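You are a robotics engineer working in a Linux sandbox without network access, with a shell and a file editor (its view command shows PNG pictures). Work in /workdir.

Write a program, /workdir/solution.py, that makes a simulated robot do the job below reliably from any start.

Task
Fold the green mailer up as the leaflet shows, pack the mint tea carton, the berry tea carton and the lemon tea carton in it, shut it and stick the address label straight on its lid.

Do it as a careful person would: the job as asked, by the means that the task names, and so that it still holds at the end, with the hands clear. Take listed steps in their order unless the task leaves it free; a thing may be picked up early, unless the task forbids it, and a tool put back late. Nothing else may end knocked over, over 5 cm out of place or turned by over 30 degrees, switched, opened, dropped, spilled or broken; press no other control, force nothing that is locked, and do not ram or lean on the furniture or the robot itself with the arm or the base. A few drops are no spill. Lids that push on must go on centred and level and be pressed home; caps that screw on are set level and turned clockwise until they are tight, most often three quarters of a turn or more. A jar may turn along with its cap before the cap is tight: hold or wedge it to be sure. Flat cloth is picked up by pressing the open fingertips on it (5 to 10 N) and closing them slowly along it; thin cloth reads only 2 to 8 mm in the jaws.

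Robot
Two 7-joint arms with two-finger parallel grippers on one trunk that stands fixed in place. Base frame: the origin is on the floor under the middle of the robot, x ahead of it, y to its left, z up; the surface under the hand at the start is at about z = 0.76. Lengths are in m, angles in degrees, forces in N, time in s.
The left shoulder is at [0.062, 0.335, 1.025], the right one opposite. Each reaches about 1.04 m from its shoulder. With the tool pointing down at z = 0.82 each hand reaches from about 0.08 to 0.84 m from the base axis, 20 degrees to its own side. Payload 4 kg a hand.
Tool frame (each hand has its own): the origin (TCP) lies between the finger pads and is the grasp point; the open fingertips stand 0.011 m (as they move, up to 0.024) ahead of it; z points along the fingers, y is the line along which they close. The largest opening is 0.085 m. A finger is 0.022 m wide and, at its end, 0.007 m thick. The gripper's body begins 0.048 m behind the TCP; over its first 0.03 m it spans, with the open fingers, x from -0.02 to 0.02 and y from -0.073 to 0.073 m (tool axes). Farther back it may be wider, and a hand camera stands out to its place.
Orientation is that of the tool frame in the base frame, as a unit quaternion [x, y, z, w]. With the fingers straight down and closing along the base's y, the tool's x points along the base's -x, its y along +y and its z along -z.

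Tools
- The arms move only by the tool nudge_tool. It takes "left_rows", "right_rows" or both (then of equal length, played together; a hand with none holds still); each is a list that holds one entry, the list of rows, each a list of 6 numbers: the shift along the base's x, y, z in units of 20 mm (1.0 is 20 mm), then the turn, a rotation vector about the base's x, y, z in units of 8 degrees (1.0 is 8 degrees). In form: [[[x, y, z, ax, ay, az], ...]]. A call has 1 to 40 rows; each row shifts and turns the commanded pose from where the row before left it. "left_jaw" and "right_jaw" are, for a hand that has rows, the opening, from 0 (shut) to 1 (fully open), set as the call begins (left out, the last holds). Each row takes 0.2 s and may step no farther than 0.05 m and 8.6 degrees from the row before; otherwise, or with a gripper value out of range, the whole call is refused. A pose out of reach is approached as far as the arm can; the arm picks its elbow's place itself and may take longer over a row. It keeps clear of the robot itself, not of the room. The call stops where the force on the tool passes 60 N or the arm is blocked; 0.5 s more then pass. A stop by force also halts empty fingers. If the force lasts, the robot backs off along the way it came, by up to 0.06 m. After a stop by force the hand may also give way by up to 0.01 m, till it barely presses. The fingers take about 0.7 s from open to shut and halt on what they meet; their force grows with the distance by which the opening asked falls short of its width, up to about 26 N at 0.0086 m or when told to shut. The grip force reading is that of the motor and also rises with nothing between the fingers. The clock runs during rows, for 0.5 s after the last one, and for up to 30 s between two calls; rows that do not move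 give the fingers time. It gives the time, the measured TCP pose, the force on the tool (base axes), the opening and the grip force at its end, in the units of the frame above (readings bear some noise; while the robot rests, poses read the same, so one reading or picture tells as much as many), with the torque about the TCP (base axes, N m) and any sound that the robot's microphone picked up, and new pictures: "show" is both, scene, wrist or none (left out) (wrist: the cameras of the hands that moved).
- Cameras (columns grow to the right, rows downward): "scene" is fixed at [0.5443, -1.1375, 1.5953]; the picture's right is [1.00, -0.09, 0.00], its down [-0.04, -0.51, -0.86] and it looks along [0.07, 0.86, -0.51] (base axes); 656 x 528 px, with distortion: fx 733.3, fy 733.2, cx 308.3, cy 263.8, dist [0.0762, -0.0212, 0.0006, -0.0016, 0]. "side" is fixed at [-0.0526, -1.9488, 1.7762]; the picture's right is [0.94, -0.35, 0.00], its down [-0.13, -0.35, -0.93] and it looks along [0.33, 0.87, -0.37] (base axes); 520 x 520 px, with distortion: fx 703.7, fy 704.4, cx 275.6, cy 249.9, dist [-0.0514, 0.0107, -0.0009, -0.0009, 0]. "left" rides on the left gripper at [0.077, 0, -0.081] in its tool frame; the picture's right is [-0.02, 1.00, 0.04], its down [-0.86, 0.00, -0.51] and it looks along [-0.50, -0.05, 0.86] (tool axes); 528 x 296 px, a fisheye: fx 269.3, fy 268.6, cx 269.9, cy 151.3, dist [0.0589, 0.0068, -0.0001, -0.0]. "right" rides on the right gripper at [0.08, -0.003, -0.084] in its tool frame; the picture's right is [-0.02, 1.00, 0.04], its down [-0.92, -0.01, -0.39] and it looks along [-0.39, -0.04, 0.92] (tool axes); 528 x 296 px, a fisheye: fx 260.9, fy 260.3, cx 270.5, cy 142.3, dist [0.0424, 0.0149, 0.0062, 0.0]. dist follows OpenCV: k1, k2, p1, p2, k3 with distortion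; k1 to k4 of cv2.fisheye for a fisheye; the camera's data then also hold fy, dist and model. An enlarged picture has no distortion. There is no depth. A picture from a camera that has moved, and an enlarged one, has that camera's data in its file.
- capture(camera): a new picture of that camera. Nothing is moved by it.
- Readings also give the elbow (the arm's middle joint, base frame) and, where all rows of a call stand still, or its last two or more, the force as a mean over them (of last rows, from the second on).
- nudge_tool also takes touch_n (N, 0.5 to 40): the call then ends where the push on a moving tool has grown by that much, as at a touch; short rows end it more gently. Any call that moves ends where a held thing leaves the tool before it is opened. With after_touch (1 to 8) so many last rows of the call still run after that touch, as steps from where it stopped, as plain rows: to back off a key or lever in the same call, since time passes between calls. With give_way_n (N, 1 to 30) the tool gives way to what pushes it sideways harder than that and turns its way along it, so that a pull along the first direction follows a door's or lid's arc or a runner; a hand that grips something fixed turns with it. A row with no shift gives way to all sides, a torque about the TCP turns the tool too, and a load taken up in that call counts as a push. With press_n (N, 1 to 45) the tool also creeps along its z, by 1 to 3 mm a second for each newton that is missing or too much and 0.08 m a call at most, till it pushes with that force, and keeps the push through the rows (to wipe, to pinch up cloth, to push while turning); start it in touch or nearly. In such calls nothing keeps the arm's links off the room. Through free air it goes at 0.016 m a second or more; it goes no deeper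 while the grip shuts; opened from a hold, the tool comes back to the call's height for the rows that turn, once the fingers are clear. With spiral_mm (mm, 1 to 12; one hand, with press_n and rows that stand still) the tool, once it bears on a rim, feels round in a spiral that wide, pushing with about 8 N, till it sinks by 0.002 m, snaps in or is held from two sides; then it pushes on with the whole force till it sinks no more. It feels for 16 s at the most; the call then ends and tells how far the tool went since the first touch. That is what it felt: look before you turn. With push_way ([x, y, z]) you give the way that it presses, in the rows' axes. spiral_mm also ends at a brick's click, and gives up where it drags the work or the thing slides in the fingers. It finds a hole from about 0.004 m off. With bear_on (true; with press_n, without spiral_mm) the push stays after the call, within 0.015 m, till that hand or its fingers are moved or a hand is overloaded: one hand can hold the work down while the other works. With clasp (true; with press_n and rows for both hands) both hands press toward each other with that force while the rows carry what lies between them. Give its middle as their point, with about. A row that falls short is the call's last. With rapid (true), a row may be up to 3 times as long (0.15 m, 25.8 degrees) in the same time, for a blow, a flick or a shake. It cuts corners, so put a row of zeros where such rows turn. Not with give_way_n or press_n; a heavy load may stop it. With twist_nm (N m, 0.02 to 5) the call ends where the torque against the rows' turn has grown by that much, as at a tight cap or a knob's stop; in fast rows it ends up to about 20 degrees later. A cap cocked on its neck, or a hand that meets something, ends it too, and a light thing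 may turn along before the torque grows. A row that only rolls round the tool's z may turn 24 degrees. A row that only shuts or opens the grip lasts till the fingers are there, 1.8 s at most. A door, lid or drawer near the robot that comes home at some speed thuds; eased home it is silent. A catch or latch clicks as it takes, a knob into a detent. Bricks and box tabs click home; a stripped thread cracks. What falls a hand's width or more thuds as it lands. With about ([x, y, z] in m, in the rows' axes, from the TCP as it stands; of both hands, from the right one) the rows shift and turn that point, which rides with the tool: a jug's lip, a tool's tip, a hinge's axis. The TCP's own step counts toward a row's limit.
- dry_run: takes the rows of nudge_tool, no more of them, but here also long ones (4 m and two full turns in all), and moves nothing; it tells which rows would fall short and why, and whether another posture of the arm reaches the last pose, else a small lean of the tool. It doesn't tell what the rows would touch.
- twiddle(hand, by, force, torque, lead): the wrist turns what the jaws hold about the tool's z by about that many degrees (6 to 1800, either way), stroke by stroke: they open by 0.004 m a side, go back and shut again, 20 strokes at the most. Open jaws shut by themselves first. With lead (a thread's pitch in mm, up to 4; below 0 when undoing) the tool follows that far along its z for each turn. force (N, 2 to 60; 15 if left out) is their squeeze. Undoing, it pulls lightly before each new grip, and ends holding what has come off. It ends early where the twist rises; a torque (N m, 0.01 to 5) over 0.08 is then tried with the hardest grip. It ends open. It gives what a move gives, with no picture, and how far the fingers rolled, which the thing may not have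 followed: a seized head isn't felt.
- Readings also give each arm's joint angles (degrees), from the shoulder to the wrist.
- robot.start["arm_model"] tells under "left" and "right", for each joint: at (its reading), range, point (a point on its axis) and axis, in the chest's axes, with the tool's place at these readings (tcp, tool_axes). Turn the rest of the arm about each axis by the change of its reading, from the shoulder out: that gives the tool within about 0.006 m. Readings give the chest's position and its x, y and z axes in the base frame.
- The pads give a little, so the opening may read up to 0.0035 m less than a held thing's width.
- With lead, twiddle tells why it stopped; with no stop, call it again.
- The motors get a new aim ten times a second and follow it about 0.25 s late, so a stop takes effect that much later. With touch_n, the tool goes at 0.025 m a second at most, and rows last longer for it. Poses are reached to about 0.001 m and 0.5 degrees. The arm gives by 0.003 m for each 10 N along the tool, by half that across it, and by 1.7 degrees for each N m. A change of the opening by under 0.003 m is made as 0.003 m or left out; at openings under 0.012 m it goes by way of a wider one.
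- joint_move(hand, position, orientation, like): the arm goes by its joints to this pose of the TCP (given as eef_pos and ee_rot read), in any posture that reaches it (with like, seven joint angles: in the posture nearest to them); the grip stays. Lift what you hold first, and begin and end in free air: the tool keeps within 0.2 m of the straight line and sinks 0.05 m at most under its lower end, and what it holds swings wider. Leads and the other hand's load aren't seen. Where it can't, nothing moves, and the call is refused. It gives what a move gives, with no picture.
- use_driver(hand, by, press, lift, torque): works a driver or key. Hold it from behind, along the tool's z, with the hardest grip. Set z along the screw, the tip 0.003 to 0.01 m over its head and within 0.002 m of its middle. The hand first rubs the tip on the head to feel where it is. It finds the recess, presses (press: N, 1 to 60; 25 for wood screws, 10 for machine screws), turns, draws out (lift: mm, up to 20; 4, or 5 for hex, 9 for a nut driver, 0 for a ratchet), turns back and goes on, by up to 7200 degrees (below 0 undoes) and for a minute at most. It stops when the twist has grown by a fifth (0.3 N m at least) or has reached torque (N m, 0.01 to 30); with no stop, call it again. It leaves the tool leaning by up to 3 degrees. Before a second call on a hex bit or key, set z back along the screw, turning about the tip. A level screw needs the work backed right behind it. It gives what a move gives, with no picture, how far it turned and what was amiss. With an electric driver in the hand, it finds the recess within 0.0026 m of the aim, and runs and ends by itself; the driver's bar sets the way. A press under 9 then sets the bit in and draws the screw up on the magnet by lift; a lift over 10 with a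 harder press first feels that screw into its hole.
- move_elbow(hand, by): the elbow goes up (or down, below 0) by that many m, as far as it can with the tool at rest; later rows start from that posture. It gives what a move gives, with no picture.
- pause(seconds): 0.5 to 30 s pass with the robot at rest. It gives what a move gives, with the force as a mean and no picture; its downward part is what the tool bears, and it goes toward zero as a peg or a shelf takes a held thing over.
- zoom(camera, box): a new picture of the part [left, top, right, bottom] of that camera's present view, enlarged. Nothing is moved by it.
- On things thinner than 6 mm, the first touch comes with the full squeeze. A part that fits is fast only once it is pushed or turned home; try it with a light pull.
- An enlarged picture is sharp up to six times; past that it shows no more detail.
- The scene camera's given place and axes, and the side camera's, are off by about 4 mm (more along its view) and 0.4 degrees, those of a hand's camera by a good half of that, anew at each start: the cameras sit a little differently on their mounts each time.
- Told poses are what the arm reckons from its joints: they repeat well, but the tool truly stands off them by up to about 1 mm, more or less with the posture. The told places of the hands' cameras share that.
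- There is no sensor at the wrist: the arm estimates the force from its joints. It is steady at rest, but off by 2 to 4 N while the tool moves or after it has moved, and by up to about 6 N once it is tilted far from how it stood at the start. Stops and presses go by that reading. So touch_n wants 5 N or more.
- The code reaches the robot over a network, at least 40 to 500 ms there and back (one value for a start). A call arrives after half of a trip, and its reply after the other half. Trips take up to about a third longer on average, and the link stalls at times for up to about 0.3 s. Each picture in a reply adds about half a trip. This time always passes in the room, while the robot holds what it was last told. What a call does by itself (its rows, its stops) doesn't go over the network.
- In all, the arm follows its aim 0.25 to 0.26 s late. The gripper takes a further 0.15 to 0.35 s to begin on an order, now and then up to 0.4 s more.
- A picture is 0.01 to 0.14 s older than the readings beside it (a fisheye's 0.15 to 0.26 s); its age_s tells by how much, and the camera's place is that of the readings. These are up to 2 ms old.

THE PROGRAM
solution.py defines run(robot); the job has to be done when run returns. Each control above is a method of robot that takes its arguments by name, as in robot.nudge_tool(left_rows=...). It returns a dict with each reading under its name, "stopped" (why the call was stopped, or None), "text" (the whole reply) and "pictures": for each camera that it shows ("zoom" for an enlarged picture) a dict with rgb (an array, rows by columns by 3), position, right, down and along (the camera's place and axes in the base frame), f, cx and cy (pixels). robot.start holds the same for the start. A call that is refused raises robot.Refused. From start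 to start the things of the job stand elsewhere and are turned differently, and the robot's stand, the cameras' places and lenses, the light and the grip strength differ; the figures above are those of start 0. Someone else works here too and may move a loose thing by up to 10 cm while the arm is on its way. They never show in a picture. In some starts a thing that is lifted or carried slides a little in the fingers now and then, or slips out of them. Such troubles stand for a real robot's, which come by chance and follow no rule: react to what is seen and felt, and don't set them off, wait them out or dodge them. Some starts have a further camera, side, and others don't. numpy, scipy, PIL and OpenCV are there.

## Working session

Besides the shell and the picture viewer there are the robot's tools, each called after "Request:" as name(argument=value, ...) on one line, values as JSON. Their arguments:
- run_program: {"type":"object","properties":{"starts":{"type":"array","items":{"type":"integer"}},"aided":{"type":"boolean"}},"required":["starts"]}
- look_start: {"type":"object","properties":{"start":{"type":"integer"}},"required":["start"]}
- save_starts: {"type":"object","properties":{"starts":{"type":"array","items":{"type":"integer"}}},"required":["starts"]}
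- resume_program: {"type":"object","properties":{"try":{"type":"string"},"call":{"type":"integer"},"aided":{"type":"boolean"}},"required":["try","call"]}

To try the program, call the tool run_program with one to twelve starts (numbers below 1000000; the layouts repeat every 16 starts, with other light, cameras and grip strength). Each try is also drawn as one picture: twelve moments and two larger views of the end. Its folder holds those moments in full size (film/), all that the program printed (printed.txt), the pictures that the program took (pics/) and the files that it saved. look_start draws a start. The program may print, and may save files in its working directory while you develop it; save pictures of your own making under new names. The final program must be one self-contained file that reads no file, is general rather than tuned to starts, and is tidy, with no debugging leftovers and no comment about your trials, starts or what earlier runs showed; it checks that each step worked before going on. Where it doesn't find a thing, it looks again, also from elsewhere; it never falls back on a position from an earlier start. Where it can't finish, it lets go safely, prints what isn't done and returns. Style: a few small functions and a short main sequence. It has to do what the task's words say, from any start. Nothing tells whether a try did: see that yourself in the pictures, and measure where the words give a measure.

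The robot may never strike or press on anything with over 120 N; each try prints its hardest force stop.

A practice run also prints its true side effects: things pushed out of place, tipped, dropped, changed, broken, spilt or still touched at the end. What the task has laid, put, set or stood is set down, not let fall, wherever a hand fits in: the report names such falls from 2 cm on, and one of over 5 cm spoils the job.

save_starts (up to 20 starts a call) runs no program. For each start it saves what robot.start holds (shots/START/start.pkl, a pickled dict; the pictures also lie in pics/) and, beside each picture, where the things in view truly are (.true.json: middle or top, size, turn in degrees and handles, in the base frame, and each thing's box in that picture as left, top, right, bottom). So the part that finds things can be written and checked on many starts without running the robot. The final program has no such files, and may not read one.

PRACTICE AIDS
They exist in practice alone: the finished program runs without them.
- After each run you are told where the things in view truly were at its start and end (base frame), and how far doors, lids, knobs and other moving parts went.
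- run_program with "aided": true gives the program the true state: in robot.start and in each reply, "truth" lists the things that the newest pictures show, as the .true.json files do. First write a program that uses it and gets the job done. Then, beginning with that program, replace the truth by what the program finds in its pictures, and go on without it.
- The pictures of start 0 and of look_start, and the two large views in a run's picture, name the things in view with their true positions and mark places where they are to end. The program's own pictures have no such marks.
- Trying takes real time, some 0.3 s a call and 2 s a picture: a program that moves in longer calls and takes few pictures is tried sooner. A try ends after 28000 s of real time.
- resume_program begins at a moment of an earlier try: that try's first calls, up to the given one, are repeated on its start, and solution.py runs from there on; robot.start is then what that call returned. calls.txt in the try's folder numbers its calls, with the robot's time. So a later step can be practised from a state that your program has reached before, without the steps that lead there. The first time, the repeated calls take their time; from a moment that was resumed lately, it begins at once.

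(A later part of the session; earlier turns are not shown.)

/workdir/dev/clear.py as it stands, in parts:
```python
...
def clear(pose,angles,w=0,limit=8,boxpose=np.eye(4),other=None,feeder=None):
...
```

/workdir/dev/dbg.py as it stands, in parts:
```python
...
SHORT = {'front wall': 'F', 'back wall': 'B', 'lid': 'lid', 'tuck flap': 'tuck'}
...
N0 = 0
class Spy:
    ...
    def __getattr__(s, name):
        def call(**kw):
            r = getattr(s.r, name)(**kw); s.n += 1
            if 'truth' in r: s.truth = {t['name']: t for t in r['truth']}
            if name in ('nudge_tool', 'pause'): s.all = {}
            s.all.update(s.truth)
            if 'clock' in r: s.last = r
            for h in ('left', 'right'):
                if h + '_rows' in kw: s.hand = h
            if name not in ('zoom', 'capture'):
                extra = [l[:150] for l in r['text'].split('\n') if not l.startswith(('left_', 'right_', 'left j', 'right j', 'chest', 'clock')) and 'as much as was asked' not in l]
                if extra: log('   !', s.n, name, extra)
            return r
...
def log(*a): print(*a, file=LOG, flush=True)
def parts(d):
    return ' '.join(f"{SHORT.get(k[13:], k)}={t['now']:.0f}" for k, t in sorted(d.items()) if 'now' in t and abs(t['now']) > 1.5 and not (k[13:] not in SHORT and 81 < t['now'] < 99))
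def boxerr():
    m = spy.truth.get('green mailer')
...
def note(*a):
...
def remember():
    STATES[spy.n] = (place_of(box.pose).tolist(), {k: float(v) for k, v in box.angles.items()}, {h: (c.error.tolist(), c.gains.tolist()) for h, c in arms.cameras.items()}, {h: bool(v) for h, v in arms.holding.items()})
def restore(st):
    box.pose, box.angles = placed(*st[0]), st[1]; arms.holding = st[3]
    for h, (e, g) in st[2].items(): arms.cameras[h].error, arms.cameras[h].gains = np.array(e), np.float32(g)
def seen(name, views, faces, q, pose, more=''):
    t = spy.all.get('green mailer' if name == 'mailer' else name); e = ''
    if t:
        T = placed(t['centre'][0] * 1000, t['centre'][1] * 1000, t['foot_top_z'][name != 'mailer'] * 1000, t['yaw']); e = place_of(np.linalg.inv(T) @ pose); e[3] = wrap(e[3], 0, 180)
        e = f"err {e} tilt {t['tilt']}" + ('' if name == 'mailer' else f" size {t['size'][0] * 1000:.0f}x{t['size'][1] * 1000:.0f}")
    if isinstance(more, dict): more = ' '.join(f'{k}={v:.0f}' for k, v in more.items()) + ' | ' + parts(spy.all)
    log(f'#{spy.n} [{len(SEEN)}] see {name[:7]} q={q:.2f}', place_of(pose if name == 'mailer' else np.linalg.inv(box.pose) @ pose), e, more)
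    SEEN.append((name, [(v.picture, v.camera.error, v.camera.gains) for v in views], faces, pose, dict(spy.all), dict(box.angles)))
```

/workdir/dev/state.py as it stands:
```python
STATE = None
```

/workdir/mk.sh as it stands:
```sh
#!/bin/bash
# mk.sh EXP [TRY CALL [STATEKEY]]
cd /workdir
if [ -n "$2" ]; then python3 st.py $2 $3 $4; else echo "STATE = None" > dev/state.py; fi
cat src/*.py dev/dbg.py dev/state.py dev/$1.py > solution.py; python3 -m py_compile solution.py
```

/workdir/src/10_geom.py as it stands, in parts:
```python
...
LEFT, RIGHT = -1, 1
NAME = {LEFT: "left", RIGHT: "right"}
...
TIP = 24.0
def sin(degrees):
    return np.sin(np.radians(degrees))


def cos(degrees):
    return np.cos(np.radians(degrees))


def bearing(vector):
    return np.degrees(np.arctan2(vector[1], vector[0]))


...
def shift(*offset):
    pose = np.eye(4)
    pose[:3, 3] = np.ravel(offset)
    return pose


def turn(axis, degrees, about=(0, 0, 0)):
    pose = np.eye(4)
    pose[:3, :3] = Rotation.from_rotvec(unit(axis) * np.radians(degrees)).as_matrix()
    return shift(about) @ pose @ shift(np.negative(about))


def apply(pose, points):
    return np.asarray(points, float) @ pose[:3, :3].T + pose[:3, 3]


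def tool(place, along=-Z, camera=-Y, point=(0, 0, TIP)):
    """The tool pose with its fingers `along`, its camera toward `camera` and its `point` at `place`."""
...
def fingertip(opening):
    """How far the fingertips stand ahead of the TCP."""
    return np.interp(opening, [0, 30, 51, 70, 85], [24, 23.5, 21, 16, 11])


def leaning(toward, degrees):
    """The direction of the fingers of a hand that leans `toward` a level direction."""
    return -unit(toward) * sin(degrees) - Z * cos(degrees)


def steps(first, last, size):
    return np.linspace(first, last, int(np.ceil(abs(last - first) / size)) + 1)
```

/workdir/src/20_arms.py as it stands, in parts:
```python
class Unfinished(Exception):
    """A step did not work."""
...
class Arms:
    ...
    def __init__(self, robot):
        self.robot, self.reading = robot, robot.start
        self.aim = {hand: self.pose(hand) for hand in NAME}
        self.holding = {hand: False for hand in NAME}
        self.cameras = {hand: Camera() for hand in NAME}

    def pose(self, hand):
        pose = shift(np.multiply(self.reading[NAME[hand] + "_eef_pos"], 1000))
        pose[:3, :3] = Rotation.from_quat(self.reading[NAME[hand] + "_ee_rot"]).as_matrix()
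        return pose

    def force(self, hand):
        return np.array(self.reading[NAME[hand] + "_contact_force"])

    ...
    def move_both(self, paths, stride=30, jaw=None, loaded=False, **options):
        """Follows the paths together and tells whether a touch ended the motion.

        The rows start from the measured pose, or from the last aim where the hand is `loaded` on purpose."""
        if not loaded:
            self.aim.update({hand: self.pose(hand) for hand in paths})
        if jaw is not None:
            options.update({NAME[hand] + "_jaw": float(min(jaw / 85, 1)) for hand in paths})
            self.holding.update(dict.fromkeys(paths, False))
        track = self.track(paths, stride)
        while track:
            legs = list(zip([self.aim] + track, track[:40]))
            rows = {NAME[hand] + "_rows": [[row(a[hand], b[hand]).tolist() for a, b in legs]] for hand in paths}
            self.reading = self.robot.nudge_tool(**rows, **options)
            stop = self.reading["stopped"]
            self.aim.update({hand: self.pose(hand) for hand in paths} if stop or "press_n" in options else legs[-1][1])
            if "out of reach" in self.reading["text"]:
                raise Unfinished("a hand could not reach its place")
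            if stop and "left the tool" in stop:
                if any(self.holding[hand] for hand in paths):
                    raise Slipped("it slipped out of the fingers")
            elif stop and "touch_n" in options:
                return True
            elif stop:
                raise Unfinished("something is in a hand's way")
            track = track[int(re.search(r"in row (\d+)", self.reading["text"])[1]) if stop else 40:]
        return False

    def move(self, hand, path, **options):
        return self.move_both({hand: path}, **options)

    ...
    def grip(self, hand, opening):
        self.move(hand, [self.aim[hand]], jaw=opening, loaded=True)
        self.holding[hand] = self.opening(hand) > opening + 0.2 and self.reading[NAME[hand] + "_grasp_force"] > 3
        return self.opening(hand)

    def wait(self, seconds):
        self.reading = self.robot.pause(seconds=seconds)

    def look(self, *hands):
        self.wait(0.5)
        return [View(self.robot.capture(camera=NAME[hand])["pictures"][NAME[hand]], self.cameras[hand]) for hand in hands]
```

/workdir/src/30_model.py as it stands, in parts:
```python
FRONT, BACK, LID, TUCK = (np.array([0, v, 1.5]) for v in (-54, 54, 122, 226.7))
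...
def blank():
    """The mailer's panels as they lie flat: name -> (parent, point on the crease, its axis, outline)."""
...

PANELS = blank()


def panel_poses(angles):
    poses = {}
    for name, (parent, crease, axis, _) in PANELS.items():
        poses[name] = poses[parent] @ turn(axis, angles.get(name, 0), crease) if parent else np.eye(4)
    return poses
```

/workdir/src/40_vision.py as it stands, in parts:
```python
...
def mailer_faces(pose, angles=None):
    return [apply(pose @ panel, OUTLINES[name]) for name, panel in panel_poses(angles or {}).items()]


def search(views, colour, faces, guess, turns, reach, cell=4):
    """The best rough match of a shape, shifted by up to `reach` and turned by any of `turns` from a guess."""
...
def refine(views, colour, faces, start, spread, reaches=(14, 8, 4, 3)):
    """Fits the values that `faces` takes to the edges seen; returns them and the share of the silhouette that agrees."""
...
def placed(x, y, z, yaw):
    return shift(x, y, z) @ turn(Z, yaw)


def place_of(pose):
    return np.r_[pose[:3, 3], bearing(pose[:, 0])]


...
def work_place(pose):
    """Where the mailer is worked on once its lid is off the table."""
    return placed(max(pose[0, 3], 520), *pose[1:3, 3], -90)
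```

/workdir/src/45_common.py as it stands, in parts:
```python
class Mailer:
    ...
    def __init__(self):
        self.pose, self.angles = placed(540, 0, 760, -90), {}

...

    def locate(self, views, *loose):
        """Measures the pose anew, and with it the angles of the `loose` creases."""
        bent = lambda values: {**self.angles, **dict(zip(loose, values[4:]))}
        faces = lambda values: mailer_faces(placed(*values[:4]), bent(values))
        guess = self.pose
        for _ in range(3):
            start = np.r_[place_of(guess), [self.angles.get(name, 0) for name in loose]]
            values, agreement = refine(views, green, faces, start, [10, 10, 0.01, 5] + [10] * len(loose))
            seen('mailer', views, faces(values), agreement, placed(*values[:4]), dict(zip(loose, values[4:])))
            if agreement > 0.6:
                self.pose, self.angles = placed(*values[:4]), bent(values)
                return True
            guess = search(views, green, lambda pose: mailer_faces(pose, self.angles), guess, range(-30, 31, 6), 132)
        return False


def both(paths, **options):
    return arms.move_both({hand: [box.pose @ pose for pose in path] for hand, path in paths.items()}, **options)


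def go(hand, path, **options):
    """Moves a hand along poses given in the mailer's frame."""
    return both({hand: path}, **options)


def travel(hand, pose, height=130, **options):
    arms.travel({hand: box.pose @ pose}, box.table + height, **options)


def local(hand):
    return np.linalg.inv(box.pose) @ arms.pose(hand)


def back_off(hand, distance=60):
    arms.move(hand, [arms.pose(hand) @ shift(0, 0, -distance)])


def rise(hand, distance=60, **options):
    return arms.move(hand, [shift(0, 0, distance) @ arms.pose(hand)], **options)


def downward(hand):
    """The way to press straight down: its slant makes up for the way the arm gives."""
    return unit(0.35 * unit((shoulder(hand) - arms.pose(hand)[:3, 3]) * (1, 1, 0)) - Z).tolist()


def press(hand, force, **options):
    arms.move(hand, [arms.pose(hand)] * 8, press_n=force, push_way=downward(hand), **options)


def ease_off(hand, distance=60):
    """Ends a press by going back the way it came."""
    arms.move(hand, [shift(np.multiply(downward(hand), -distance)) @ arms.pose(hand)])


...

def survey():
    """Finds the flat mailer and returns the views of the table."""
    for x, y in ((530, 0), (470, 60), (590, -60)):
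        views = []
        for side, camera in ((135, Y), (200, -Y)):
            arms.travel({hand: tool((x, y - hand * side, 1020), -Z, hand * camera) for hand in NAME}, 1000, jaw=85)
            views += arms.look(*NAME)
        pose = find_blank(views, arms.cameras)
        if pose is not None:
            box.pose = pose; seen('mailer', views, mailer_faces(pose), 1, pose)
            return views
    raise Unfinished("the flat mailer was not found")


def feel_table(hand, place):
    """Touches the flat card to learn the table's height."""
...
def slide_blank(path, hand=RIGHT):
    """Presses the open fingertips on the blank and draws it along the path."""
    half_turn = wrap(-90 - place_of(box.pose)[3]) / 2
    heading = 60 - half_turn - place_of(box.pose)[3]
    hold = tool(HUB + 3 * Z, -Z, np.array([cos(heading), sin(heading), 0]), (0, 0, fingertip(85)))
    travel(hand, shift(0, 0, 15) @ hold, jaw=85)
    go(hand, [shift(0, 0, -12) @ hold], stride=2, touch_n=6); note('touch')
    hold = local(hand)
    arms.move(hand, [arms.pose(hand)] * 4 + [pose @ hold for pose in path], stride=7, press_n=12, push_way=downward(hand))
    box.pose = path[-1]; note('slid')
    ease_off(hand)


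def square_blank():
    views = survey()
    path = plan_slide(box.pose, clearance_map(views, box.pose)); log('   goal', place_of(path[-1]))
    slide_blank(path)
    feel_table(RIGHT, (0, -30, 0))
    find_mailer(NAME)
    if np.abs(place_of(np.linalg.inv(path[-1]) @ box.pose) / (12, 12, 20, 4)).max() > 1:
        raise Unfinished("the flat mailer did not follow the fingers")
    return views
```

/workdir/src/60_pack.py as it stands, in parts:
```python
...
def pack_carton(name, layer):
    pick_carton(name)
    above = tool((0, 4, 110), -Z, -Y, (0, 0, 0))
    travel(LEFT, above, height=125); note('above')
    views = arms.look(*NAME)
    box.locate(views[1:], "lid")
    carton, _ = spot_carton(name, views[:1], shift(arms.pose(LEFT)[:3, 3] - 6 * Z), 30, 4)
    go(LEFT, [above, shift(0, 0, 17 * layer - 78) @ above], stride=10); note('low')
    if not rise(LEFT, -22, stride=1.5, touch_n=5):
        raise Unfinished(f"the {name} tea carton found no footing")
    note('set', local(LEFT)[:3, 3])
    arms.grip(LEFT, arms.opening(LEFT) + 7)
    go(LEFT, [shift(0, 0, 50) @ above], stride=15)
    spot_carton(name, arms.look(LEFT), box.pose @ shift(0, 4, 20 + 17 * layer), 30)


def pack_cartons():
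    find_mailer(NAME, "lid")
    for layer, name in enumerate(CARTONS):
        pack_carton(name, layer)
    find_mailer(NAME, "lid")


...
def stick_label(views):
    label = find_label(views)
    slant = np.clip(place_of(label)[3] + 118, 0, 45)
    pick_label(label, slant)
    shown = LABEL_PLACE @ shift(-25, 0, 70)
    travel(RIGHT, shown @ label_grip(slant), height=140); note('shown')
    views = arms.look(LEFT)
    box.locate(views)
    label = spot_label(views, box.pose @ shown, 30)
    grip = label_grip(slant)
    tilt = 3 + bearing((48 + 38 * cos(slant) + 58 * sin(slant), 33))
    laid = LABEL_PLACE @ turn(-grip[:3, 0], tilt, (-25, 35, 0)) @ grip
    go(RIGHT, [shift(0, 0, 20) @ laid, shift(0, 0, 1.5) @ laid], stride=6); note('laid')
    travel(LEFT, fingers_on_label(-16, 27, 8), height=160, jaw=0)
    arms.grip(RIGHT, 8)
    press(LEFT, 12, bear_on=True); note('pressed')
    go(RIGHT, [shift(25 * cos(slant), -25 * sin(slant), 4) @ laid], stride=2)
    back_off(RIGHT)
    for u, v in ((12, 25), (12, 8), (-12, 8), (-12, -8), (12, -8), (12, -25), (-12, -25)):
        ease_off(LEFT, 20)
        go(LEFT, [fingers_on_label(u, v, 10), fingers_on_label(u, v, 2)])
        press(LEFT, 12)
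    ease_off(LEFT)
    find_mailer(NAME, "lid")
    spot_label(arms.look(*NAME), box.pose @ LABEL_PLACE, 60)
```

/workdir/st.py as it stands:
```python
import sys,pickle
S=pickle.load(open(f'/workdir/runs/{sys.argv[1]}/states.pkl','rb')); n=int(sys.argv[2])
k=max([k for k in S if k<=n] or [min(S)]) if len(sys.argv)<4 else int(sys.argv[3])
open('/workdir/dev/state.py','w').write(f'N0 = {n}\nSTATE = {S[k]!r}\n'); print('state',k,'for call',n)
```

```bash
cd /workdir && python3 - <<'EOF'
p='/workdir/src/20_arms.py'; s=open(p).read()
s=s.replace("self.robot, self.reading = robot, robot.start\n","self.robot, self.reading, self.clicks = robot, robot.start, 0\n")
s=s.replace("""            self.reading = self.robot.nudge_tool(**rows, **options)
""","""            self.read(self.robot.nudge_tool(**rows, **options))
""")
s=s.replace("self.reading = self.robot.pause(seconds=seconds)","self.read(self.robot.pause(seconds=seconds))")
s=s.replace('''    def pose(self, hand):''','''    def read(self, reply):
        self.reading = reply
        self.clicks += "".join(re.findall("heard:.*", reply["text"])).count("click")

    def pose(self, hand):''')
open(p,'w').write(s)

p='/workdir/src/45_common.py'; s=open(p).read()
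a=s.index('    def locate'); b=s.index('def both(')
s=s[:a]+'''    def fit(self, views, guess, shape):
        """Fits the pose, and the angles that `shape` gives a guess for, to the views."""
        bent = lambda values: self.angles | dict(zip(shape, values[4:]))
        faces = lambda values: mailer_faces(placed(*values[:4]), bent(values))
        values, agreement = refine(views, green, faces, [*place_of(guess), *shape.values()], [10, 10, 0.01, 5] + [10] * len(shape))
        seen('mailer', views, faces(values), agreement, placed(*values[:4]), dict(zip(shape, values[4:])))
        return agreement, placed(*values[:4]), bent(values)

    def locate(self, views, shapes=({},)):
        """Measures the mailer anew; `shapes` holds the crease angles that it may have by now."""
        guess, loose = self.pose, {name: self.angles[name] for name in LOOSE if 10 < abs(self.angles[name]) != 90}
        for _ in range(2):
            agreement, pose, angles = max((self.fit(views, guess, loose | shape) for shape in shapes), key=lambda fit: fit[0])
            if agreement > 0.6:
                self.pose, self.angles = pose, angles
                return True
            guess = search(views, green, lambda pose: mailer_faces(pose, self.angles | shapes[0]), guess, range(-30, 31, 6), 132)
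        return False


'''+s[b:]
s=s.replace("self.pose, self.angles = placed(540, 0, 760, -90), {}","self.pose, self.angles = placed(540, 0, 760, -90), dict.fromkeys(PANELS, 0)")
a=s.index('def back_off'); b=s.index('def rise(')
s=s[:a]+s[b:]
a=s.index('def press('); b=s.index('def survey(')
s=s[:a]+'''def press(hand, force, path=(), **options):
    """Presses down and keeps pressing, along the path if there is one."""
    way = downward(hand)
    arms.move(hand, [arms.pose(hand)] * 8 + list(path), press_n=force, push_way=way, bear_on=True, **options)
    arms.exits[hand] = None, [-50 * arms.pose(hand)[:3, :3].T @ way]


def pinch(hand, thickness=3):
    width = arms.grip(hand, 0); note('taken')
    if abs(width - thickness) > 1.7:
        raise Unfinished("the fingers missed the card")


def take(hand, grip, opening=45, way=((0, 0, -60),), thickness=3):
    """Pinches the card; the hand comes in, and later leaves, by the `way` (in the tool's frame)."""
    path = [grip @ shift(offset) for offset in reversed(way)] + [grip]
    travel(hand, path[0], height=205, jaw=opening)
    arms.exits[hand] = opening, way
    go(hand, path, stride=14)
    pinch(hand, thickness)


def let_go(*hands):
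    """Ends the hands' grips or presses; each hand goes back the way it came."""
    for hand in hands:
        opening, way = arms.exits.pop(hand, (None, ()))
        if opening:
            arms.grip(hand, opening)
        arms.move(hand, [arms.pose(hand) @ shift(offset) for offset in way])


def lookout(hand, v=0):
    return tool((hand * 165, v, 215), leaning(hand * X, 20), hand * X)


def find_mailer(*shapes):
    """Takes the hands off the mailer and looks at it, from other places too if need be."""
    let_go(*reversed(list(arms.exits)))
    for v in (-20, -80, 50):
        arms.travel({hand: box.pose @ lookout(hand, v) for hand in NAME}, box.table + 215, jaw=85)
        if box.locate(arms.look(*NAME), shapes or ({},)):
            return
    raise Unfinished("the mailer was not seen in the shape that it should have by now")


def persist(step, *arguments, tries=3):
    """Repeats a step until its own checks pass."""
    for left in reversed(range(tries)):
        try:
            return step(*arguments)
        except Unfinished as trouble:
            log('   RETRY', step.__name__, trouble)
            if not left:
                raise


def fold(step, hand, shape, tries=4):
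    """Repeats a folding step until it goes through and the creases are seen to stay near their angles in `shape`."""
    for _ in range(tries):
        before, trouble = dict(box.angles), None
        try:
            step(hand)
        except Unfinished as error:
            trouble = error; log('   TROUBLE', step.__name__, trouble)
        find_mailer(*({name: before[name] + (shape[name] - before[name]) * share for name in shape} for share in (1, 0.5, 0)[:1 + 2 * bool(shape)]))
        if not trouble and all(box.angles[name] > angle - 15 for name, angle in shape.items() if angle > 0):
            return
    raise trouble or Unfinished("a crease sprang back")


'''+s[b:]
s=s.replace('''    arms.move(hand, [arms.pose(hand)] * 4 + [pose @ hold for pose in path], stride=7, press_n=12, push_way=downward(hand))
    box.pose = path[-1]; note('slid')
    ease_off(hand)
''','''    press(hand, 12, [pose @ hold for pose in path], stride=7)
    box.pose = path[-1]; note('slid')
    let_go(hand)
''')
s=s.replace("find_mailer(NAME)","find_mailer()")
open(p,'w').write(s)

p='/workdir/src/20_arms.py'; s=open(p).read()
s=s.replace("        self.holding = {hand: False for hand in NAME}\n","        self.holding, self.exits = {hand: False for hand in NAME}, {}\n")
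open(p,'w').write(s)

p='/workdir/src/30_model.py'; s=open(p).read()
s=s.replace("PANELS = blank()\n",'PANELS = blank()\nLOOSE = ["front", "back", "lid", "tuck"] + [(name, side) for name in ("outer", "wing") for side in NAME]\n')
open(p,'w').write(s)
EOF
cat > src/50_fold.py <<'EOF'


def hold_down(hand):
    pose = tool((0, 35, 6), leaning(hand * X, 28), Y, (0, 6.5 * hand, TIP))
    travel(hand, pose @ shift(0, 0, -30), jaw=0)
    go(hand, [pose])
    press(hand, 43)


def lift_front_edge(hand):
    """Lifts the flat front wall half way, by the friction of a finger's pad on its cut edge."""
    corner = (0, -hand * 42.5, fingertip(85))
    at = lambda angle, radius: tool(apply(turn(-X, angle, FRONT), (hand * 26, -54 - radius, 0.2)), leaning(-Y, 6), -hand * X, corner)
    radius = lambda: np.linalg.norm((apply(local(hand), corner) - FRONT)[1:])
    travel(hand, shift(0, 0, 4) @ at(0, 76), height=45, jaw=85)
    go(hand, [at(0, 76), at(0, 61)], stride=1.5); note('touch', radius())
    edge = radius()
    go(hand, [at(angle, edge - 10) for angle in steps(0, 50, 1.3)], loaded=True); note('lifted', radius())
    lifted = radius() > edge - 6
    go(hand, [shift(0, -28, 8) @ local(hand)], loaded=True)
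    if not lifted:
        raise Unfinished("the front wall did not come up")


def push_front_wall(hand):
    def at(angle, radius=52):
        place = apply(turn(-X, angle, FRONT), (hand * 25, -54 - radius, 0))
        return tool(place, leaning(-Y, np.interp(angle, [40, 110], [45, 15])), -hand * X, (0, 6.5 * hand, TIP))

    rise(hand, 10, jaw=0)
    travel(hand, at(14, 100), height=55)
    go(hand, [at(13, 80), at(18, 62)] + [at(angle) for angle in steps(30, 120, 10)], stride=10)
    go(hand, [at(angle) for angle in steps(122, 148, 2)], touch_n=15); note('over')
    arms.wait(8)
    go(hand, [at(angle) for angle in steps(125, 55, 10)] + [at(55, 95)])


def fold_front_wall(hand):
    hold_down(-hand)
    if box.angles["front"] < 12:
        feel_table(hand, (hand * 30, -70, 0))
        lift_front_edge(hand)
    push_front_wall(hand)


def front_grip(hand, angle=88, lean=40):
    flat = tool((hand * 42, -54 - 55, 1.5), (-hand * sin(lean), cos(lean), 0), -hand * X, (0, 0, 0))
    return turn(-X, angle, FRONT) @ flat


def lid_grip(hand, wall=90, lid=-35, rise=15):
    flat = tool((hand * (91 - 0.2 * rise), 180 + rise, 1.5), (-hand * cos(rise), -sin(rise), 0), Y, (0, 0, 0))
    return turn(X, wall, BACK) @ turn(X, lid, LID) @ flat


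PAST_WING = (-4, 0, -14), (72, 0, -35)


def take_lid(hand, wall, lid):
    """Takes the lid, coming in along its plane so that the wrist stays close, and brings it to these angles."""
    now = box.angles["back"], box.angles["lid"]
    take(hand, lid_grip(hand, *now), 70, PAST_WING)
    go(hand, [lid_grip(hand, *angles) for angles in np.linspace(now, (wall, lid), 8)], stride=8); note('lid')


def rolled(hand, angle, reach=232):
    """The blank tipped up on the side of `hand`, about the end of its other side."""
    return turn(-hand * Y, angle, (-hand * reach, 0, 0))


def both_grips(hand, roll, sag, wall, lid, front):
    """The poses of one hand on the lid and of the other on the front wall."""
    return {hand: rolled(hand, roll) @ turn(-X, sag, FRONT) @ lid_grip(hand, wall, lid, 5), -hand: rolled(hand, roll) @ front_grip(-hand, front)}


def bend_back(hand, *states, **options):
    poses = [both_grips(hand, *state) for ends in zip(states, states[1:]) for state in np.linspace(*ends, 13)]
    both({side: [pose[side] for pose in poses] for side in NAME}, **options); note('bent', arms.force(hand))


def fold_back_wall(hand):
    """Tips the blank so that `hand` can take the lid, and bends the back wall well past upright."""
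    take(-hand, front_grip(-hand))
    states = [(0, 0, box.angles["back"], box.angles["lid"], 88)]
    if both_grips(hand, *states[0])[hand][2, 3] < 80:
        states = [(24, 10.5, *states[0][2:]), (17, 4, 35, -20, 100)]
    tipping = [rolled(hand, angle) @ front_grip(-hand) for angle in steps(0, states[0][0], 3)]
    go(-hand, tipping); note('rolled')
    try:
        take(hand, both_grips(hand, *states[0])[hand], 70, [(0, 0, -70)])
    except Unfinished:
        let_go(hand)
        go(-hand, tipping[::-1], touch_n=10)
        raise
    upright, rest = (0, 0, 115, -35, 80), (0, 0, 85, -35, 88)
    bend_back(hand, *states, (0, 0, 62, -20, 92), upright)
    arms.exits[hand] = 70, PAST_WING
    bend_back(hand, upright, (0, 0, 150, -62, 72), touch_n=15)
    arms.wait(8)
    bend_back(hand, upright, rest)
    box.pose = work_place(box.pose)
    both({side: [pose] for side, pose in both_grips(hand, *rest).items()}, stride=8)


def ear_grip(hand, wall, angle):
    way, lean, rise = (-1, -15, 88) if wall == "front" else (1, 32, 72)
    flat = tool((hand * (125.5 - way * 1.5), way * 96, 1.5), (-hand * sin(lean), -way * cos(lean), 0), -way * hand * X)
    return panel_poses({wall: rise, (wall + " ear", hand): angle})[wall + " ear", hand] @ flat


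def fold_ears(hand):
    take(-hand, front_grip(-hand))
    for wall in ("front", "back"):
        if not box.angles[wall + " ear", hand]:
            take(hand, ear_grip(hand, wall, 0), 36)
            go(hand, [ear_grip(hand, wall, angle) for angle in steps(0, 153, 8)]); note('ear')
            arms.wait(6)
            go(hand, [ear_grip(hand, wall, angle) for angle in steps(150, 90, 8)])
            box.angles[wall + " ear", hand] = 90
            let_go(hand)


def side_finger(hand, u, z, lean, opening=0):
    """The pose with the tip of the inner finger at `u`, `z`, midway along the side wall."""
    return tool((hand * u, 0, z), leaning(hand * X, lean) + 0.15 * Y, Y, (0, -hand * (opening / 2 + 3), TIP))


def side_sweep(hand, first=36):
    """Carries the side wall's far end up along its arc."""
    return [side_finger(hand, 88 + 122 * cos(a), 122 * sin(a), np.interp(a, [36, 84], [45, 25])) for a in steps(first, 84, 8)]


def raise_side(hand):
    """Tips the mailer so that `hand` gets under the side wall, and creases that wall upright."""
    tipping = [rolled(hand, angle, 88.2) @ front_grip(-hand) for angle in steps(0, 21, 4)]
    sweep = side_sweep(hand)
    take(-hand, front_grip(-hand))
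    travel(hand, side_finger(hand, 250, 100, 45), height=150, jaw=0)
    go(-hand, tipping); note('tipped')
    go(hand, [side_finger(hand, 220, 85, 45), sweep[0]], stride=10)
    arms.exits[hand] = None, [(0, 0, -40)]
    go(-hand, tipping[::-1]); note('level')
    if arms.force(-hand)[2] > 16:
        raise Unfinished("the mailer slid in the fingers")
    go(hand, sweep, stride=8); note('up')
    arms.wait(6)
    go(hand, sweep[::-1], stride=12)


def wall_grip(hand):
    return side_finger(hand, 50.8, 30, 0, 62)


def hold_square(hand):
    """Holds the mailer by a finished side wall, or else by its lid with the back wall upright."""
    if box.angles["inner", hand]:
        return take(hand, wall_grip(hand), 35, thickness=9.5)
    take(-hand, front_grip(-hand))
    take_lid(hand, 89, -35)
    rise(hand, -12, stride=1, touch_n=6)
    rise(hand, -5); note('borne')
    let_go(-hand)


def roll_in(hand):
    """Rolls the side wall's inner half over the ears, and pinches it so that its tabs enter their slots."""
    hold_square(-hand)
    sweep = side_sweep(hand, min(box.angles["outer", hand] - 4, 36))
    travel(hand, sweep[0] @ shift(0, 0, -40), height=170, jaw=0)
    go(hand, sweep, stride=10); note('up')
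    arms.grip(hand, 62)
    arms.exits[hand] = 25, [(0, 0, -70)]
    stroke = (52, 105, 22), (42, 88, 20), (39, 72, 20), (42, 55, 15), (46, 38, 6), (50.8, 22, 0)
    go(hand, [side_finger(hand, *place, 62) for place in stroke], stride=6); note('down')
    pinch(hand, 9.5)
    arms.move(hand, [arms.pose(hand)] * 8, press_n=25, push_way=downward(hand)); note('pressed')
    box.angles |= dict.fromkeys(["front", "back", ("outer", hand), ("top", hand), ("inner", hand)], 90)


def lock_tabs(hand, clicks):
    """Presses on the side wall until both of its tabs have clicked home."""
    for v in (0, -28, 28, 0):
        if arms.clicks < clicks + 2:
            pose = tool((hand * 73, v, 77), -Z, -hand * X)
            travel(hand, pose, height=110, jaw=0)
            press(hand, 45); note('top', apply(local(hand), (0, 0, TIP)))
            let_go(hand)
    if arms.clicks < clicks + 2:
        raise Unfinished("a side wall's tabs did not click home")


def fold_tray():
    fold(fold_front_wall, RIGHT if box.pose[1, 3] > -30 else LEFT, {"front": 83})
    fold(fold_back_wall, LEFT, {"back": 72, "lid": -25})
    for hand in NAME:
        fold(fold_ears, hand, {})
    for hand in NAME:
        fold(raise_side, hand, {("outer", hand): 45})
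    for hand in (RIGHT, LEFT):
        clicks = arms.clicks
        fold(roll_in, hand, {})
        lock_tabs(hand, clicks)


def lid_part(name, lid=-8, angle=0):
    return panel_poses({"back": 90, name: angle, "lid": lid})[name]


def fold_tuck(hand):
    def at(angle):
        flap = lid_part("tuck", angle=angle)
        return tool(apply(flap, (hand * 25, 272, 0)), leaning(hand * X, 30), Y, (11 * np.clip(3 * flap[1, 2], -1, 1), 0, TIP))

    travel(hand, shift(0, 30, 0) @ at(0), height=260, jaw=0)
    go(hand, [shift(0, 8, 0) @ at(0)] + [at(angle) for angle in steps(30, 85, 10)], stride=8); note('tuck')
    arms.wait(6)
    go(hand, [at(angle) for angle in steps(85, 25, 15)] + [shift(0, 0, 35) @ at(25), shift(hand * 60, -120, 35) @ at(25)]); note('free')


def wing_grip(hand, lid, angle, lean=20):
    return lid_part(("wing", hand), lid, angle) @ tool((hand * 116.6, 192, 1.5), (-hand * sin(lean), -cos(lean), 0), -hand * X)


def fold_flaps():
    take_lid(LEFT, 90, -8)
    fold_tuck(RIGHT)
    take(RIGHT, wing_grip(RIGHT, -8, 0), way=[(0, 0, -40)])
    arms.grip(LEFT, 45)
    go(LEFT, [shift(-20, 0, 0) @ local(LEFT)])
    take(LEFT, wing_grip(LEFT, -8, 0), way=[(0, 0, -40)])
    swing = lambda *ends: both({hand: [wing_grip(hand, *state) for state in np.linspace(*ends, 12)] for hand in NAME}, stride=8)
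    swing((-8, 0), (0, 91)); note('wings')
    y = box.pose[1, 3] / 2
    box.pose = placed(560, y, box.table, bearing((360, y)) - 90)
    swing((0, 91), (47, 91)); note('wings')
    leave_wing(LEFT)
    box.pose = box.pose @ shift(0, 2, 0)
    travel(LEFT, astride(LEFT, 42, 48), height=195, jaw=50); note('astride')
    leave_wing(RIGHT)


def leave_wing(hand):
    arms.exits[hand] = 18, np.array([(0, -36, 0), (hand * 28, -36, 0)]) @ local(hand)[:3, :3]
    let_go(hand); note('free')


def pin_box(hand):
    pose = tool((hand * 83.5, 15, 76), leaning(hand * X, 20), hand * X, (-11, 0, TIP))
    travel(hand, shift(hand * 10, 0, 15) @ pose, height=110, jaw=0)
    go(hand, [pose])
    press(hand, 28); note('pinned', apply(local(hand), (-11, 0, TIP)))


def on_lid(hand, lid, v, lean):
    """The pose, with the jaws 50 mm open, whose rear fingertip lies on the lid."""
    place = apply(lid_part("lid", lid), (0, v, 0))
    return tool(place, leaning(-Y, lean) - 0.45 * hand * X, hand * X, (11, -hand * 25, fingertip(50)))


def astride(hand, lid, tuck):
    """The pose with one fingertip on the lid and the other on its tuck flap."""
    slant = np.degrees(np.arcsin(37 * sin(tuck) / 50))
    return on_lid(hand, lid, 228.5 + 37 * cos(tuck) - 50 * cos(slant), lid - 90 + slant)


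def shut_lid(hand=LEFT):
    pin_box(-hand)
    go(hand, [astride(hand, *state) for state in [(46, 85), (46, 100), (46, 114), (56, 114), (64, 112)]], stride=5); note('in')
    go(hand, [on_lid(hand, *state) for state in [(64, 190, 0), (70, 200, -10), (80, 200, -10), (86, 200, -10)]], stride=4); note('down')
    press(hand, 15); note('pressed')
    arms.wait(8); note('held')
    box.angles = dict.fromkeys(PANELS, 90)
    find_mailer({"lid": 90})
EOF
python3 - <<'EOF'
p='/workdir/src/60_pack.py'; s=open(p).read()
s=s.replace('find_mailer(NAME, "lid")\n    for layer','for layer').replace('    find_mailer(NAME, "lid")','    find_mailer()').replace('box.locate(views[1:], "lid")','box.locate(views[1:])')
s=s.replace("press(LEFT, 12, bear_on=True)","press(LEFT, 12)").replace("back_off(RIGHT)","arms.move(RIGHT, [arms.pose(RIGHT) @ shift(0, 0, -60)])").replace("ease_off(LEFT, 20)","let_go(LEFT)").replace("    ease_off(LEFT)\n","")
open(p,'w').write(s)
p='/workdir/dev/dbg.py'; s=open(p).read()
s=s.replace("{h: bool(v) for h, v in arms.holding.items()})","{h: bool(v) for h, v in arms.holding.items()}, {h: (o, np.array(w).tolist()) for h, (o, w) in arms.exits.items()})")
s=s.replace("arms.holding = st[3]","arms.holding = st[3]; arms.exits = st[4]")
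s=s.replace("f'{k}={v:.0f}' for k, v in more.items())","f'{short(k)}={v:.0f}' for k, v in more.items())")
s=s.replace("def seen(name","def short(k): return {'front': 'F', 'back': 'B'}.get(k, k) if isinstance(k, str) else 'LxR'[k[1] + 1] + k[0][0]\ndef seen(name")
s=s.replace("            r = getattr(s.r, name)(**kw); s.n += 1","            if 'box' in globals(): remember()\n            r = getattr(s.r, name)(**kw); s.n += 1")
s=s.replace("abs(t['now']) > 1.5 and not (k[13:] not in SHORT and 81 < t['now'] < 99))","abs(t['now']) > (7 if k.endswith('ear') else 2.5) and not (k.endswith('ear') and 85 < t['now'] < 95) and not (DONE.get(k[13]) and k.endswith(('r wall', 'top'))))")
s=s.replace("def parts(d):\n","def parts(d):\n    DONE = {'l': box.angles.get(('inner', LEFT)) and arms.clicks >= 4 or N0 > 200, 'r': box.angles.get(('inner', RIGHT)) and arms.clicks >= 2 or N0 > 200}\n")
open(p,'w').write(s)
EOF
cat > dev/x1.py <<'EOF'
def main():
    views = persist(square_blank)
    fold_tray()
    pack_cartons()
    fold_flaps()
    shut_lid()
    stick_label(views)
EOF
python3 - <<'EOF'
exec(open('/workdir/dev/clear.py').read())
A={n:90 for n in PANELS}|{'lid':-25,'tuck':0,('wing',1):0,('wing',-1):0}
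for v in (0,-28,28): print(v, clear(tool((73,v,70),-Z,-X),A,0,15), '|', clear(tool((73,v,70),-Z,-Y),A,0,15))
A['lid']=-10
for v in (0,-28,28): print(v, clear(tool((73,v,70),-Z,-X),A,0,15))
EOF
./mk.sh x1
```

```text
0 R front ear:15(pad), R back ear:15(pad), R outer:3(pad), R top:-2(pad), R inner:1(pad) | R front ear:13(pad), R back ear:13(pad), R outer:7(pad), R top:2(pad), R inner:1(pad)
-28 R front ear:4(pad), R outer:3(pad), R top:-2(pad), R inner:1(pad), front:14(finger) | front:14(pad), R front ear:5(pad), R outer:7(pad), R top:2(pad), R inner:1(pad)
28 R back ear:4(pad), R outer:3(pad), R top:-2(pad), R inner:1(pad), back:14(finger), lid:4(knuckle), R wing:4(knuckle), tuck:9(knuckle) | back:14(pad), lid:14(pad), R back ear:5(pad), R outer:7(pad), R top:2(pad), R inner:1(pad), R wing:15(pad)
0 R front ear:15(pad), R back ear:15(pad), R outer:3(pad), R top:-2(pad), R inner:1(pad), lid:6(knuckle), tuck:14(knuckle), R wing:6(knuckle)
-28 R front ear:4(pad), R outer:3(pad), R top:-2(pad), R inner:1(pad), front:14(finger)
28 R back ear:4(pad), R outer:3(pad), R top:-2(pad), R inner:1(pad), back:14(finger), lid:-19(knuckle), R wing:-10(knuckle), tuck:-13(knuckle)
```

```bash
cd /workdir && sed -i 's/pose = tool((hand \* 73, v, 77), -Z, -hand \* X)/pose = tool((hand * 83, v, 77))/' src/50_fold.py && sed -i 's/if 10 < abs(self.angles\[name\]) != 90/if 3 < abs(self.angles[name]) != 90/' src/45_common.py && cat > brief.py <<'EOF'
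import sys,glob,re,os
tail=int(sys.argv[1]) if len(sys.argv)>1 else 4
runs=sorted(glob.glob('/workdir/runs/[0-9]*_start*')); n=sys.argv[2] if len(sys.argv)>2 else os.path.basename(runs[-1])[:3]
for d in runs:
    if not os.path.basename(d).startswith(n): continue
    L=open(d+'/log.txt').read().rstrip().split('\n'); print('==',os.path.basename(d),len(L))
    for i,l in enumerate(L):
        hot=re.search(r'TROUBLE|RETRY|RESULT|   ! (?!\d+ nudge_tool \[.heard: click, click.\])| [lr]j\d=',l)
        if hot or i>=len(L)-tail: print(l[:190].replace('  ',' '))
EOF
./mk.sh x1
```

```text
(no output)
```

Request:
run_program(starts=[20,16], aided=true)

```text
start 20: the program ran to its end; ended at 134 s after 49 calls; force stops 0; side effects: parcel front is still touched; parcel lid is still touched; parcel left dust is still touched; picture: runs/048_start20/film.png
truly, at the start (base frame, m): green mailer middle [0.508, -0.015, 0.769], turned -87.0 degrees; mint tea carton middle [0.686, 0.309, 0.784], turned -83.0 degrees; green mailer inside top [0.512, -0.014, 0.77], turned -87.0 degrees; berry tea carton middle [0.533, 0.317, 0.784], turned 121.0 degrees; lemon tea carton middle [0.619, 0.327, 0.784], turned 86.0 degrees; address label middle [0.482, -0.356, 0.843], turned -75.0 degrees; green mailer right front ear middle [0.427, -0.127, 0.769], turned to -0.0 degrees (shut 90.0, open 0.0); green mailer front wall middle [0.421, -0.019, 0.769], turned to 0.0 degrees (shut 90.0, open 0.0); green mailer right outer wall middle [0.514, -0.137, 0.769], turned to -0.0 degrees (shut 90.0, open 0.0); green mailer right wall top middle [0.516, -0.174, 0.769], turned to 0.0 degrees (shut 90.0, open 0.0); green mailer right inner wall middle [0.517, -0.211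, 0.769], turned to 0.0 degrees (shut 90.0, open 0.0); green mailer right back ear middle [0.6, -0.119, 0.769], turned to 0.0 degrees (shut 90.0, open 0.0); green mailer back wall middle [0.596, -0.011, 0.769], turned to -0.0 degrees (shut 90.0, open 0.0); green mailer left inner wall middle [0.499, 0.182, 0.769], turned to 0.0 degrees (shut 90.0, open 0.0); green mailer left front ear middle [0.417, 0.09, 0.769], turned to -0.0 degrees (shut 90.0, open 0.0); tea carton board middle [0.606, 0.322, 0.771], turned 88.0 degrees
truly, at the end (base frame, m): green mailer middle [0.49, -0.038, 0.855], turned -89.0 degrees; mint tea carton middle [0.686, 0.309, 0.784], turned -83.0 degrees; green mailer inside top [0.494, -0.038, 0.856], turned -89.0 degrees; berry tea carton middle [0.533, 0.317, 0.784], turned 121.0 degrees; lemon tea carton middle [0.619, 0.327, 0.784], turned 86.0 degrees; address label middle [0.482, -0.356, 0.843], turned -75.0 degrees; green mailer left lid wing middle [0.659, 0.072, 0.867], turned to 0.1 degrees (shut 90.0, open 0.0); green mailer front wall middle [0.436, -0.057, 0.895], turned to 77.2 degrees (shut 90.0, open 0.0); green mailer right front ear middle [0.438, -0.156, 0.849], turned to -0.0 degrees (shut 90.0, open 0.0); green mailer lid middle [0.661, -0.021, 0.825], turned to 0.5 degrees (shut 90.0, open 0.0); green mailer left back ear middle [0.573, 0.069, 0.885], turned to 0.0 degrees (shut 90.0, open 0.0); green mailer tuck flap middle [0.742, -0.013, 0.811], turned to 0.0 degrees (shut 90.0, open 0.0); green mailer right outer wall middle [0.492, -0.151, 0.806], turned to 2.5 degrees (shut 90.0, open 0.0); green mailer back wall middle [0.576, -0.03, 0.84], turned to -0.4 degrees (shut 90.0, open 0.0); green mailer right wall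 top middle [0.493, -0.185, 0.792], turned to 4.7 degrees (shut 90.0, open 0.0); green mailer left front ear middle [0.434, 0.042, 0.939], turned to -0.4 degrees (shut 90.0, open 0.0)
truly, parts that move: green mailer right front ear turns from 90 (shut) to 0 (open) degrees: -0 at the start, -14.2 to -0 on the way, -0 at the end; green mailer front wall turns from 90 (shut) to 0 (open) degrees: 0 at the start, 0 to 141.9 on the way, 77.2 at the end; green mailer right outer wall turns from 90 (shut) to 0 (open) degrees: -0 at the start, -0 to 2.5 on the way, 2.5 at the end; green mailer right wall top turns from 90 (shut) to 0 (open) degrees: 0 at the start, 0 to 4.8 on the way, 4.7 at the end; green mailer right inner wall turns from 90 (shut) to 0 (open) degrees: 0 at the start, 0 to 4.2 on the way, 4.2 at the end; green mailer right back ear turns from 90 (shut) to 0 (open) degrees: 0 at the start, 0 to 0 on the way, 0 at the end; green mailer back wall turns from 90 (shut) to 0 (open) degrees: -0 at the start, -0.4 to -0 on the way, -0.4 at the end; green mailer left inner wall turns from 90 (shut) to 0 (open) degrees: 0 at the start, 0 to 0 on the way, 0 at the end

start 16: the program ran to its end; ended at 189 s after 64 calls; force stops 0; side effects: parcel front is still touched; parcel lid is still touched; parcel left dust is still touched; picture: runs/048_start16/film.png
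truly, at the start (base frame, m): green mailer middle [0.567, 0.086, 0.761], turned -100.0 degrees; mint tea carton middle [0.446, 0.412, 0.776], turned 104.0 degrees; green mailer inside top [0.571, 0.085, 0.763], turned -100.0 degrees; berry tea carton middle [0.515, 0.448, 0.776], turned 115.0 degrees; lemon tea carton middle [0.583, 0.468, 0.776], turned -70.0 degrees; address label middle [0.535, -0.247, 0.835], turned -115.0 degrees; tea carton board middle [0.519, 0.431, 0.764], turned -68.0 degrees; green mailer left inner wall middle [0.601, 0.279, 0.761], turned to 0.0 degrees (shut 90.0, open 0.0); green mailer left wall top middle [0.595, 0.243, 0.761], turned to 0.0 degrees (shut 90.0, open 0.0); green mailer left front ear middle [0.501, 0.208, 0.761], turned to -0.0 degrees (shut 90.0, open 0.0); green mailer right front ear middle [0.463, -0.007, 0.761], turned to -0.0 degrees (shut 90.0, open 0.0); green mailer right wall top middle [0.539, -0.072, 0.761], turned to 0.0 degrees (shut 90.0, open 0.0); green mailer right inner wall middle [0.533, -0.108, 0.761], turned to 0.0 degrees (shut 90.0, open 0.0); green mailer left outer wall middle [0.588, 0.206, 0.761], turned to -0.0 degrees (shut 90.0, open 0.0); green mailer right outer wall middle [0.546, -0.035, 0.761], turned to -0.0 degrees (shut 90.0, open 0.0); green mailer front wall middle [0.481, 0.101, 0.761], turned to 0.0 degrees (shut 90.0, open 0.0)
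truly, at the end (base frame, m): green mailer middle [0.514, 0.039, 0.846], turned -94.0 degrees; mint tea carton middle [0.446, 0.412, 0.776], turned 104.0 degrees; green mailer inside top [0.519, 0.038, 0.847], turned -94.0 degrees; berry tea carton middle [0.515, 0.448, 0.776], turned 115.0 degrees; lemon tea carton middle [0.583, 0.468, 0.776], turned -70.0 degrees; address label middle [0.535, -0.247, 0.835], turned -115.0 degrees; green mailer left lid wing middle [0.692, 0.134, 0.858], turned to 0.0 degrees (shut 90.0, open 0.0); green mailer front wall middle [0.459, 0.025, 0.886], turned to 77.7 degrees (shut 90.0, open 0.0); green mailer right front ear middle [0.452, -0.074, 0.841], turned to -0.3 degrees (shut 90.0, open 0.0); green mailer lid middle [0.686, 0.04, 0.816], turned to 0.1 degrees (shut 90.0, open 0.0); green mailer left back ear middle [0.607, 0.139, 0.875], turned to 0.0 degrees (shut 90.0, open 0.0); green mailer tuck flap middle [0.768, 0.041, 0.802], turned to -0.0 degrees (shut 90.0, open 0.0); green mailer right outer wall middle [0.507, -0.074, 0.798], turned to 2.5 degrees (shut 90.0, open 0.0); green mailer back wall middle [0.601, 0.04, 0.831], turned to -0.6 degrees (shut 90.0, open 0.0); green mailer right wall top middle [0.505, -0.108, 0.784], turned to 4.8 degrees (shut 90.0, open 0.0); green mailer left front ear middle [0.466, 0.125, 0.929], turned to -0.6 degrees (shut 90.0, open 0.0)
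truly, parts that move: green mailer left inner wall turns from 90 (shut) to 0 (open) degrees: 0 at the start, 0 to 0 on the way, 0 at the end; green mailer left wall top turns from 90 (shut) to 0 (open) degrees: 0 at the start, 0 to 0 on the way, 0 at the end; green mailer left front ear turns from 90 (shut) to 0 (open) degrees: -0 at the start, -14.3 to -0 on the way, -0.6 at the end; green mailer right front ear turns from 90 (shut) to 0 (open) degrees: -0 at the start, -14.3 to -0 on the way, -0.3 at the end; green mailer right wall top turns from 90 (shut) to 0 (open) degrees: 0 at the start, 0 to 4.8 on the way, 4.8 at the end; green mailer right inner wall turns from 90 (shut) to 0 (open) degrees: 0 at the start, 0 to 4 on the way, 4 at the end; green mailer left outer wall turns from 90 (shut) to 0 (open) degrees: -0 at the start, -0 to -0 on the way, 0 at the end; green mailer right outer wall turns from 90 (shut) to 0 (open) degrees: -0 at the start, -0 to 2.5 on the way, 2.5 at the end
```

```bash
cd /workdir; python3 brief.py 12
```

```text
== 048_start16 25
  TROUBLE fold_front_wall the front wall did not come up
#38 116s felt r F(-1,0,1) e(0,0,0) w0.0 box(-0,0,1,-0,t0) 
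#40 122s touch 67.64491552047502 r F(3,-9,3) e(-0,-6,-0) w85.6 box(-0,0,1,-0,t0) 
#41 131s lifted 66.34354413442009 r F(3,-14,9) e(-0,-8,3) w85.6 box(-0,0,1,-0,t0) F=45 
#46 145s over r F(1,-7,7) e(-1,-2,4) w0.0 box(-0,0,1,-0,t0) F=141 Lfe=-11 Rfe=-11 
#53 [5] see mailer q=0.94 [516.2 56.8 759.9 -93.7] err [ 0.2 0.2 -0.1 0.3] tilt 0 F=84 | 
#53 [6] see mailer q=0.69 [516.2 56.8 759.9 -93.7] err [ 0.2 0.3 -0.1 0.3] tilt 0 F=99 | 
#53 [7] see mailer q=0.74 [516.2 56.8 759.9 -93.7] err [ 0.2 0.2 -0.1 0.3] tilt 0 F=1 | 
#56 176s taken r F(-0,-1,1) e(-1,0,0) w2.7 box(-0,-0,1,-0,t0) F=88 
#57 179s rolled r F(-0,-0,1) e(0,-0,1) w2.7 box(18,-0,87,-0,t26) F=78 Ri=4 Rt=4 
#60 188s taken l F(1,-0,1) e(1,0,-0) w2.7 box(18,-1,86,-0,t26) F=78 Rt=5 
<run_path>.Abort: box off ['run1166', 'main1194', 'fold_tray875', 'fold628', 'fold_back_wall771', 'take586', 'pinch575', 'note1132']
   all: F=78 Rt=5
== 048_start20 18
#23 61s felt r F(-1,1,-0) e(0,0,0) w0.0 box(1,1,2,0,t0) 
#25 67s touch 66.61034079165526 r F(-2,-6,1) e(-0,-5,-0) w85.3 box(1,1,2,0,t0) 
#26 75s lifted 64.91312925537036 r F(1,-12,7) e(0,-8,2) w85.7 box(1,1,2,0,t0) F=44 
#31 91s over r F(2,-5,7) e(-1,-1,3) w0.0 box(1,1,2,0,t0) F=141 Lfe=-12 Rfe=-12 
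#38 [2] see mailer q=0.87 [490.4 -21.9 767.3 -88.8] err [-0.1 -0.6 0.3 0.2] tilt 0 F=85 | 
#38 [3] see mailer q=0.87 [490.4 -21.9 767.3 -88.8] err [-0.1 -0.6 0.3 0.2] tilt 0 F=85 | 
#38 [4] see mailer q=0.73 [490.4 -21.9 767.3 -88.8] err [-0.2 -0.6 0.3 0.2] tilt 0 F=0 | 
#41 123s taken r F(-2,1,1) e(1,0,-0) w2.7 box(0,-0,2,-0,t0) F=88 
#42 125s rolled r F(-3,-1,0) e(1,1,0) w2.7 box(17,-1,88,-0,t26) F=78 Ri=4 Rt=5 
#45 134s taken l F(-2,-1,3) e(-0,-1,1) w2.7 box(16,-1,88,-0,t26) F=77 Rt=5 
<run_path>.Abort: box off ['run1166', 'main1194', 'fold_tray875', 'fold628', 'fold_back_wall771', 'take586', 'pinch575', 'note1132']
   all: F=77 Rt=5
```

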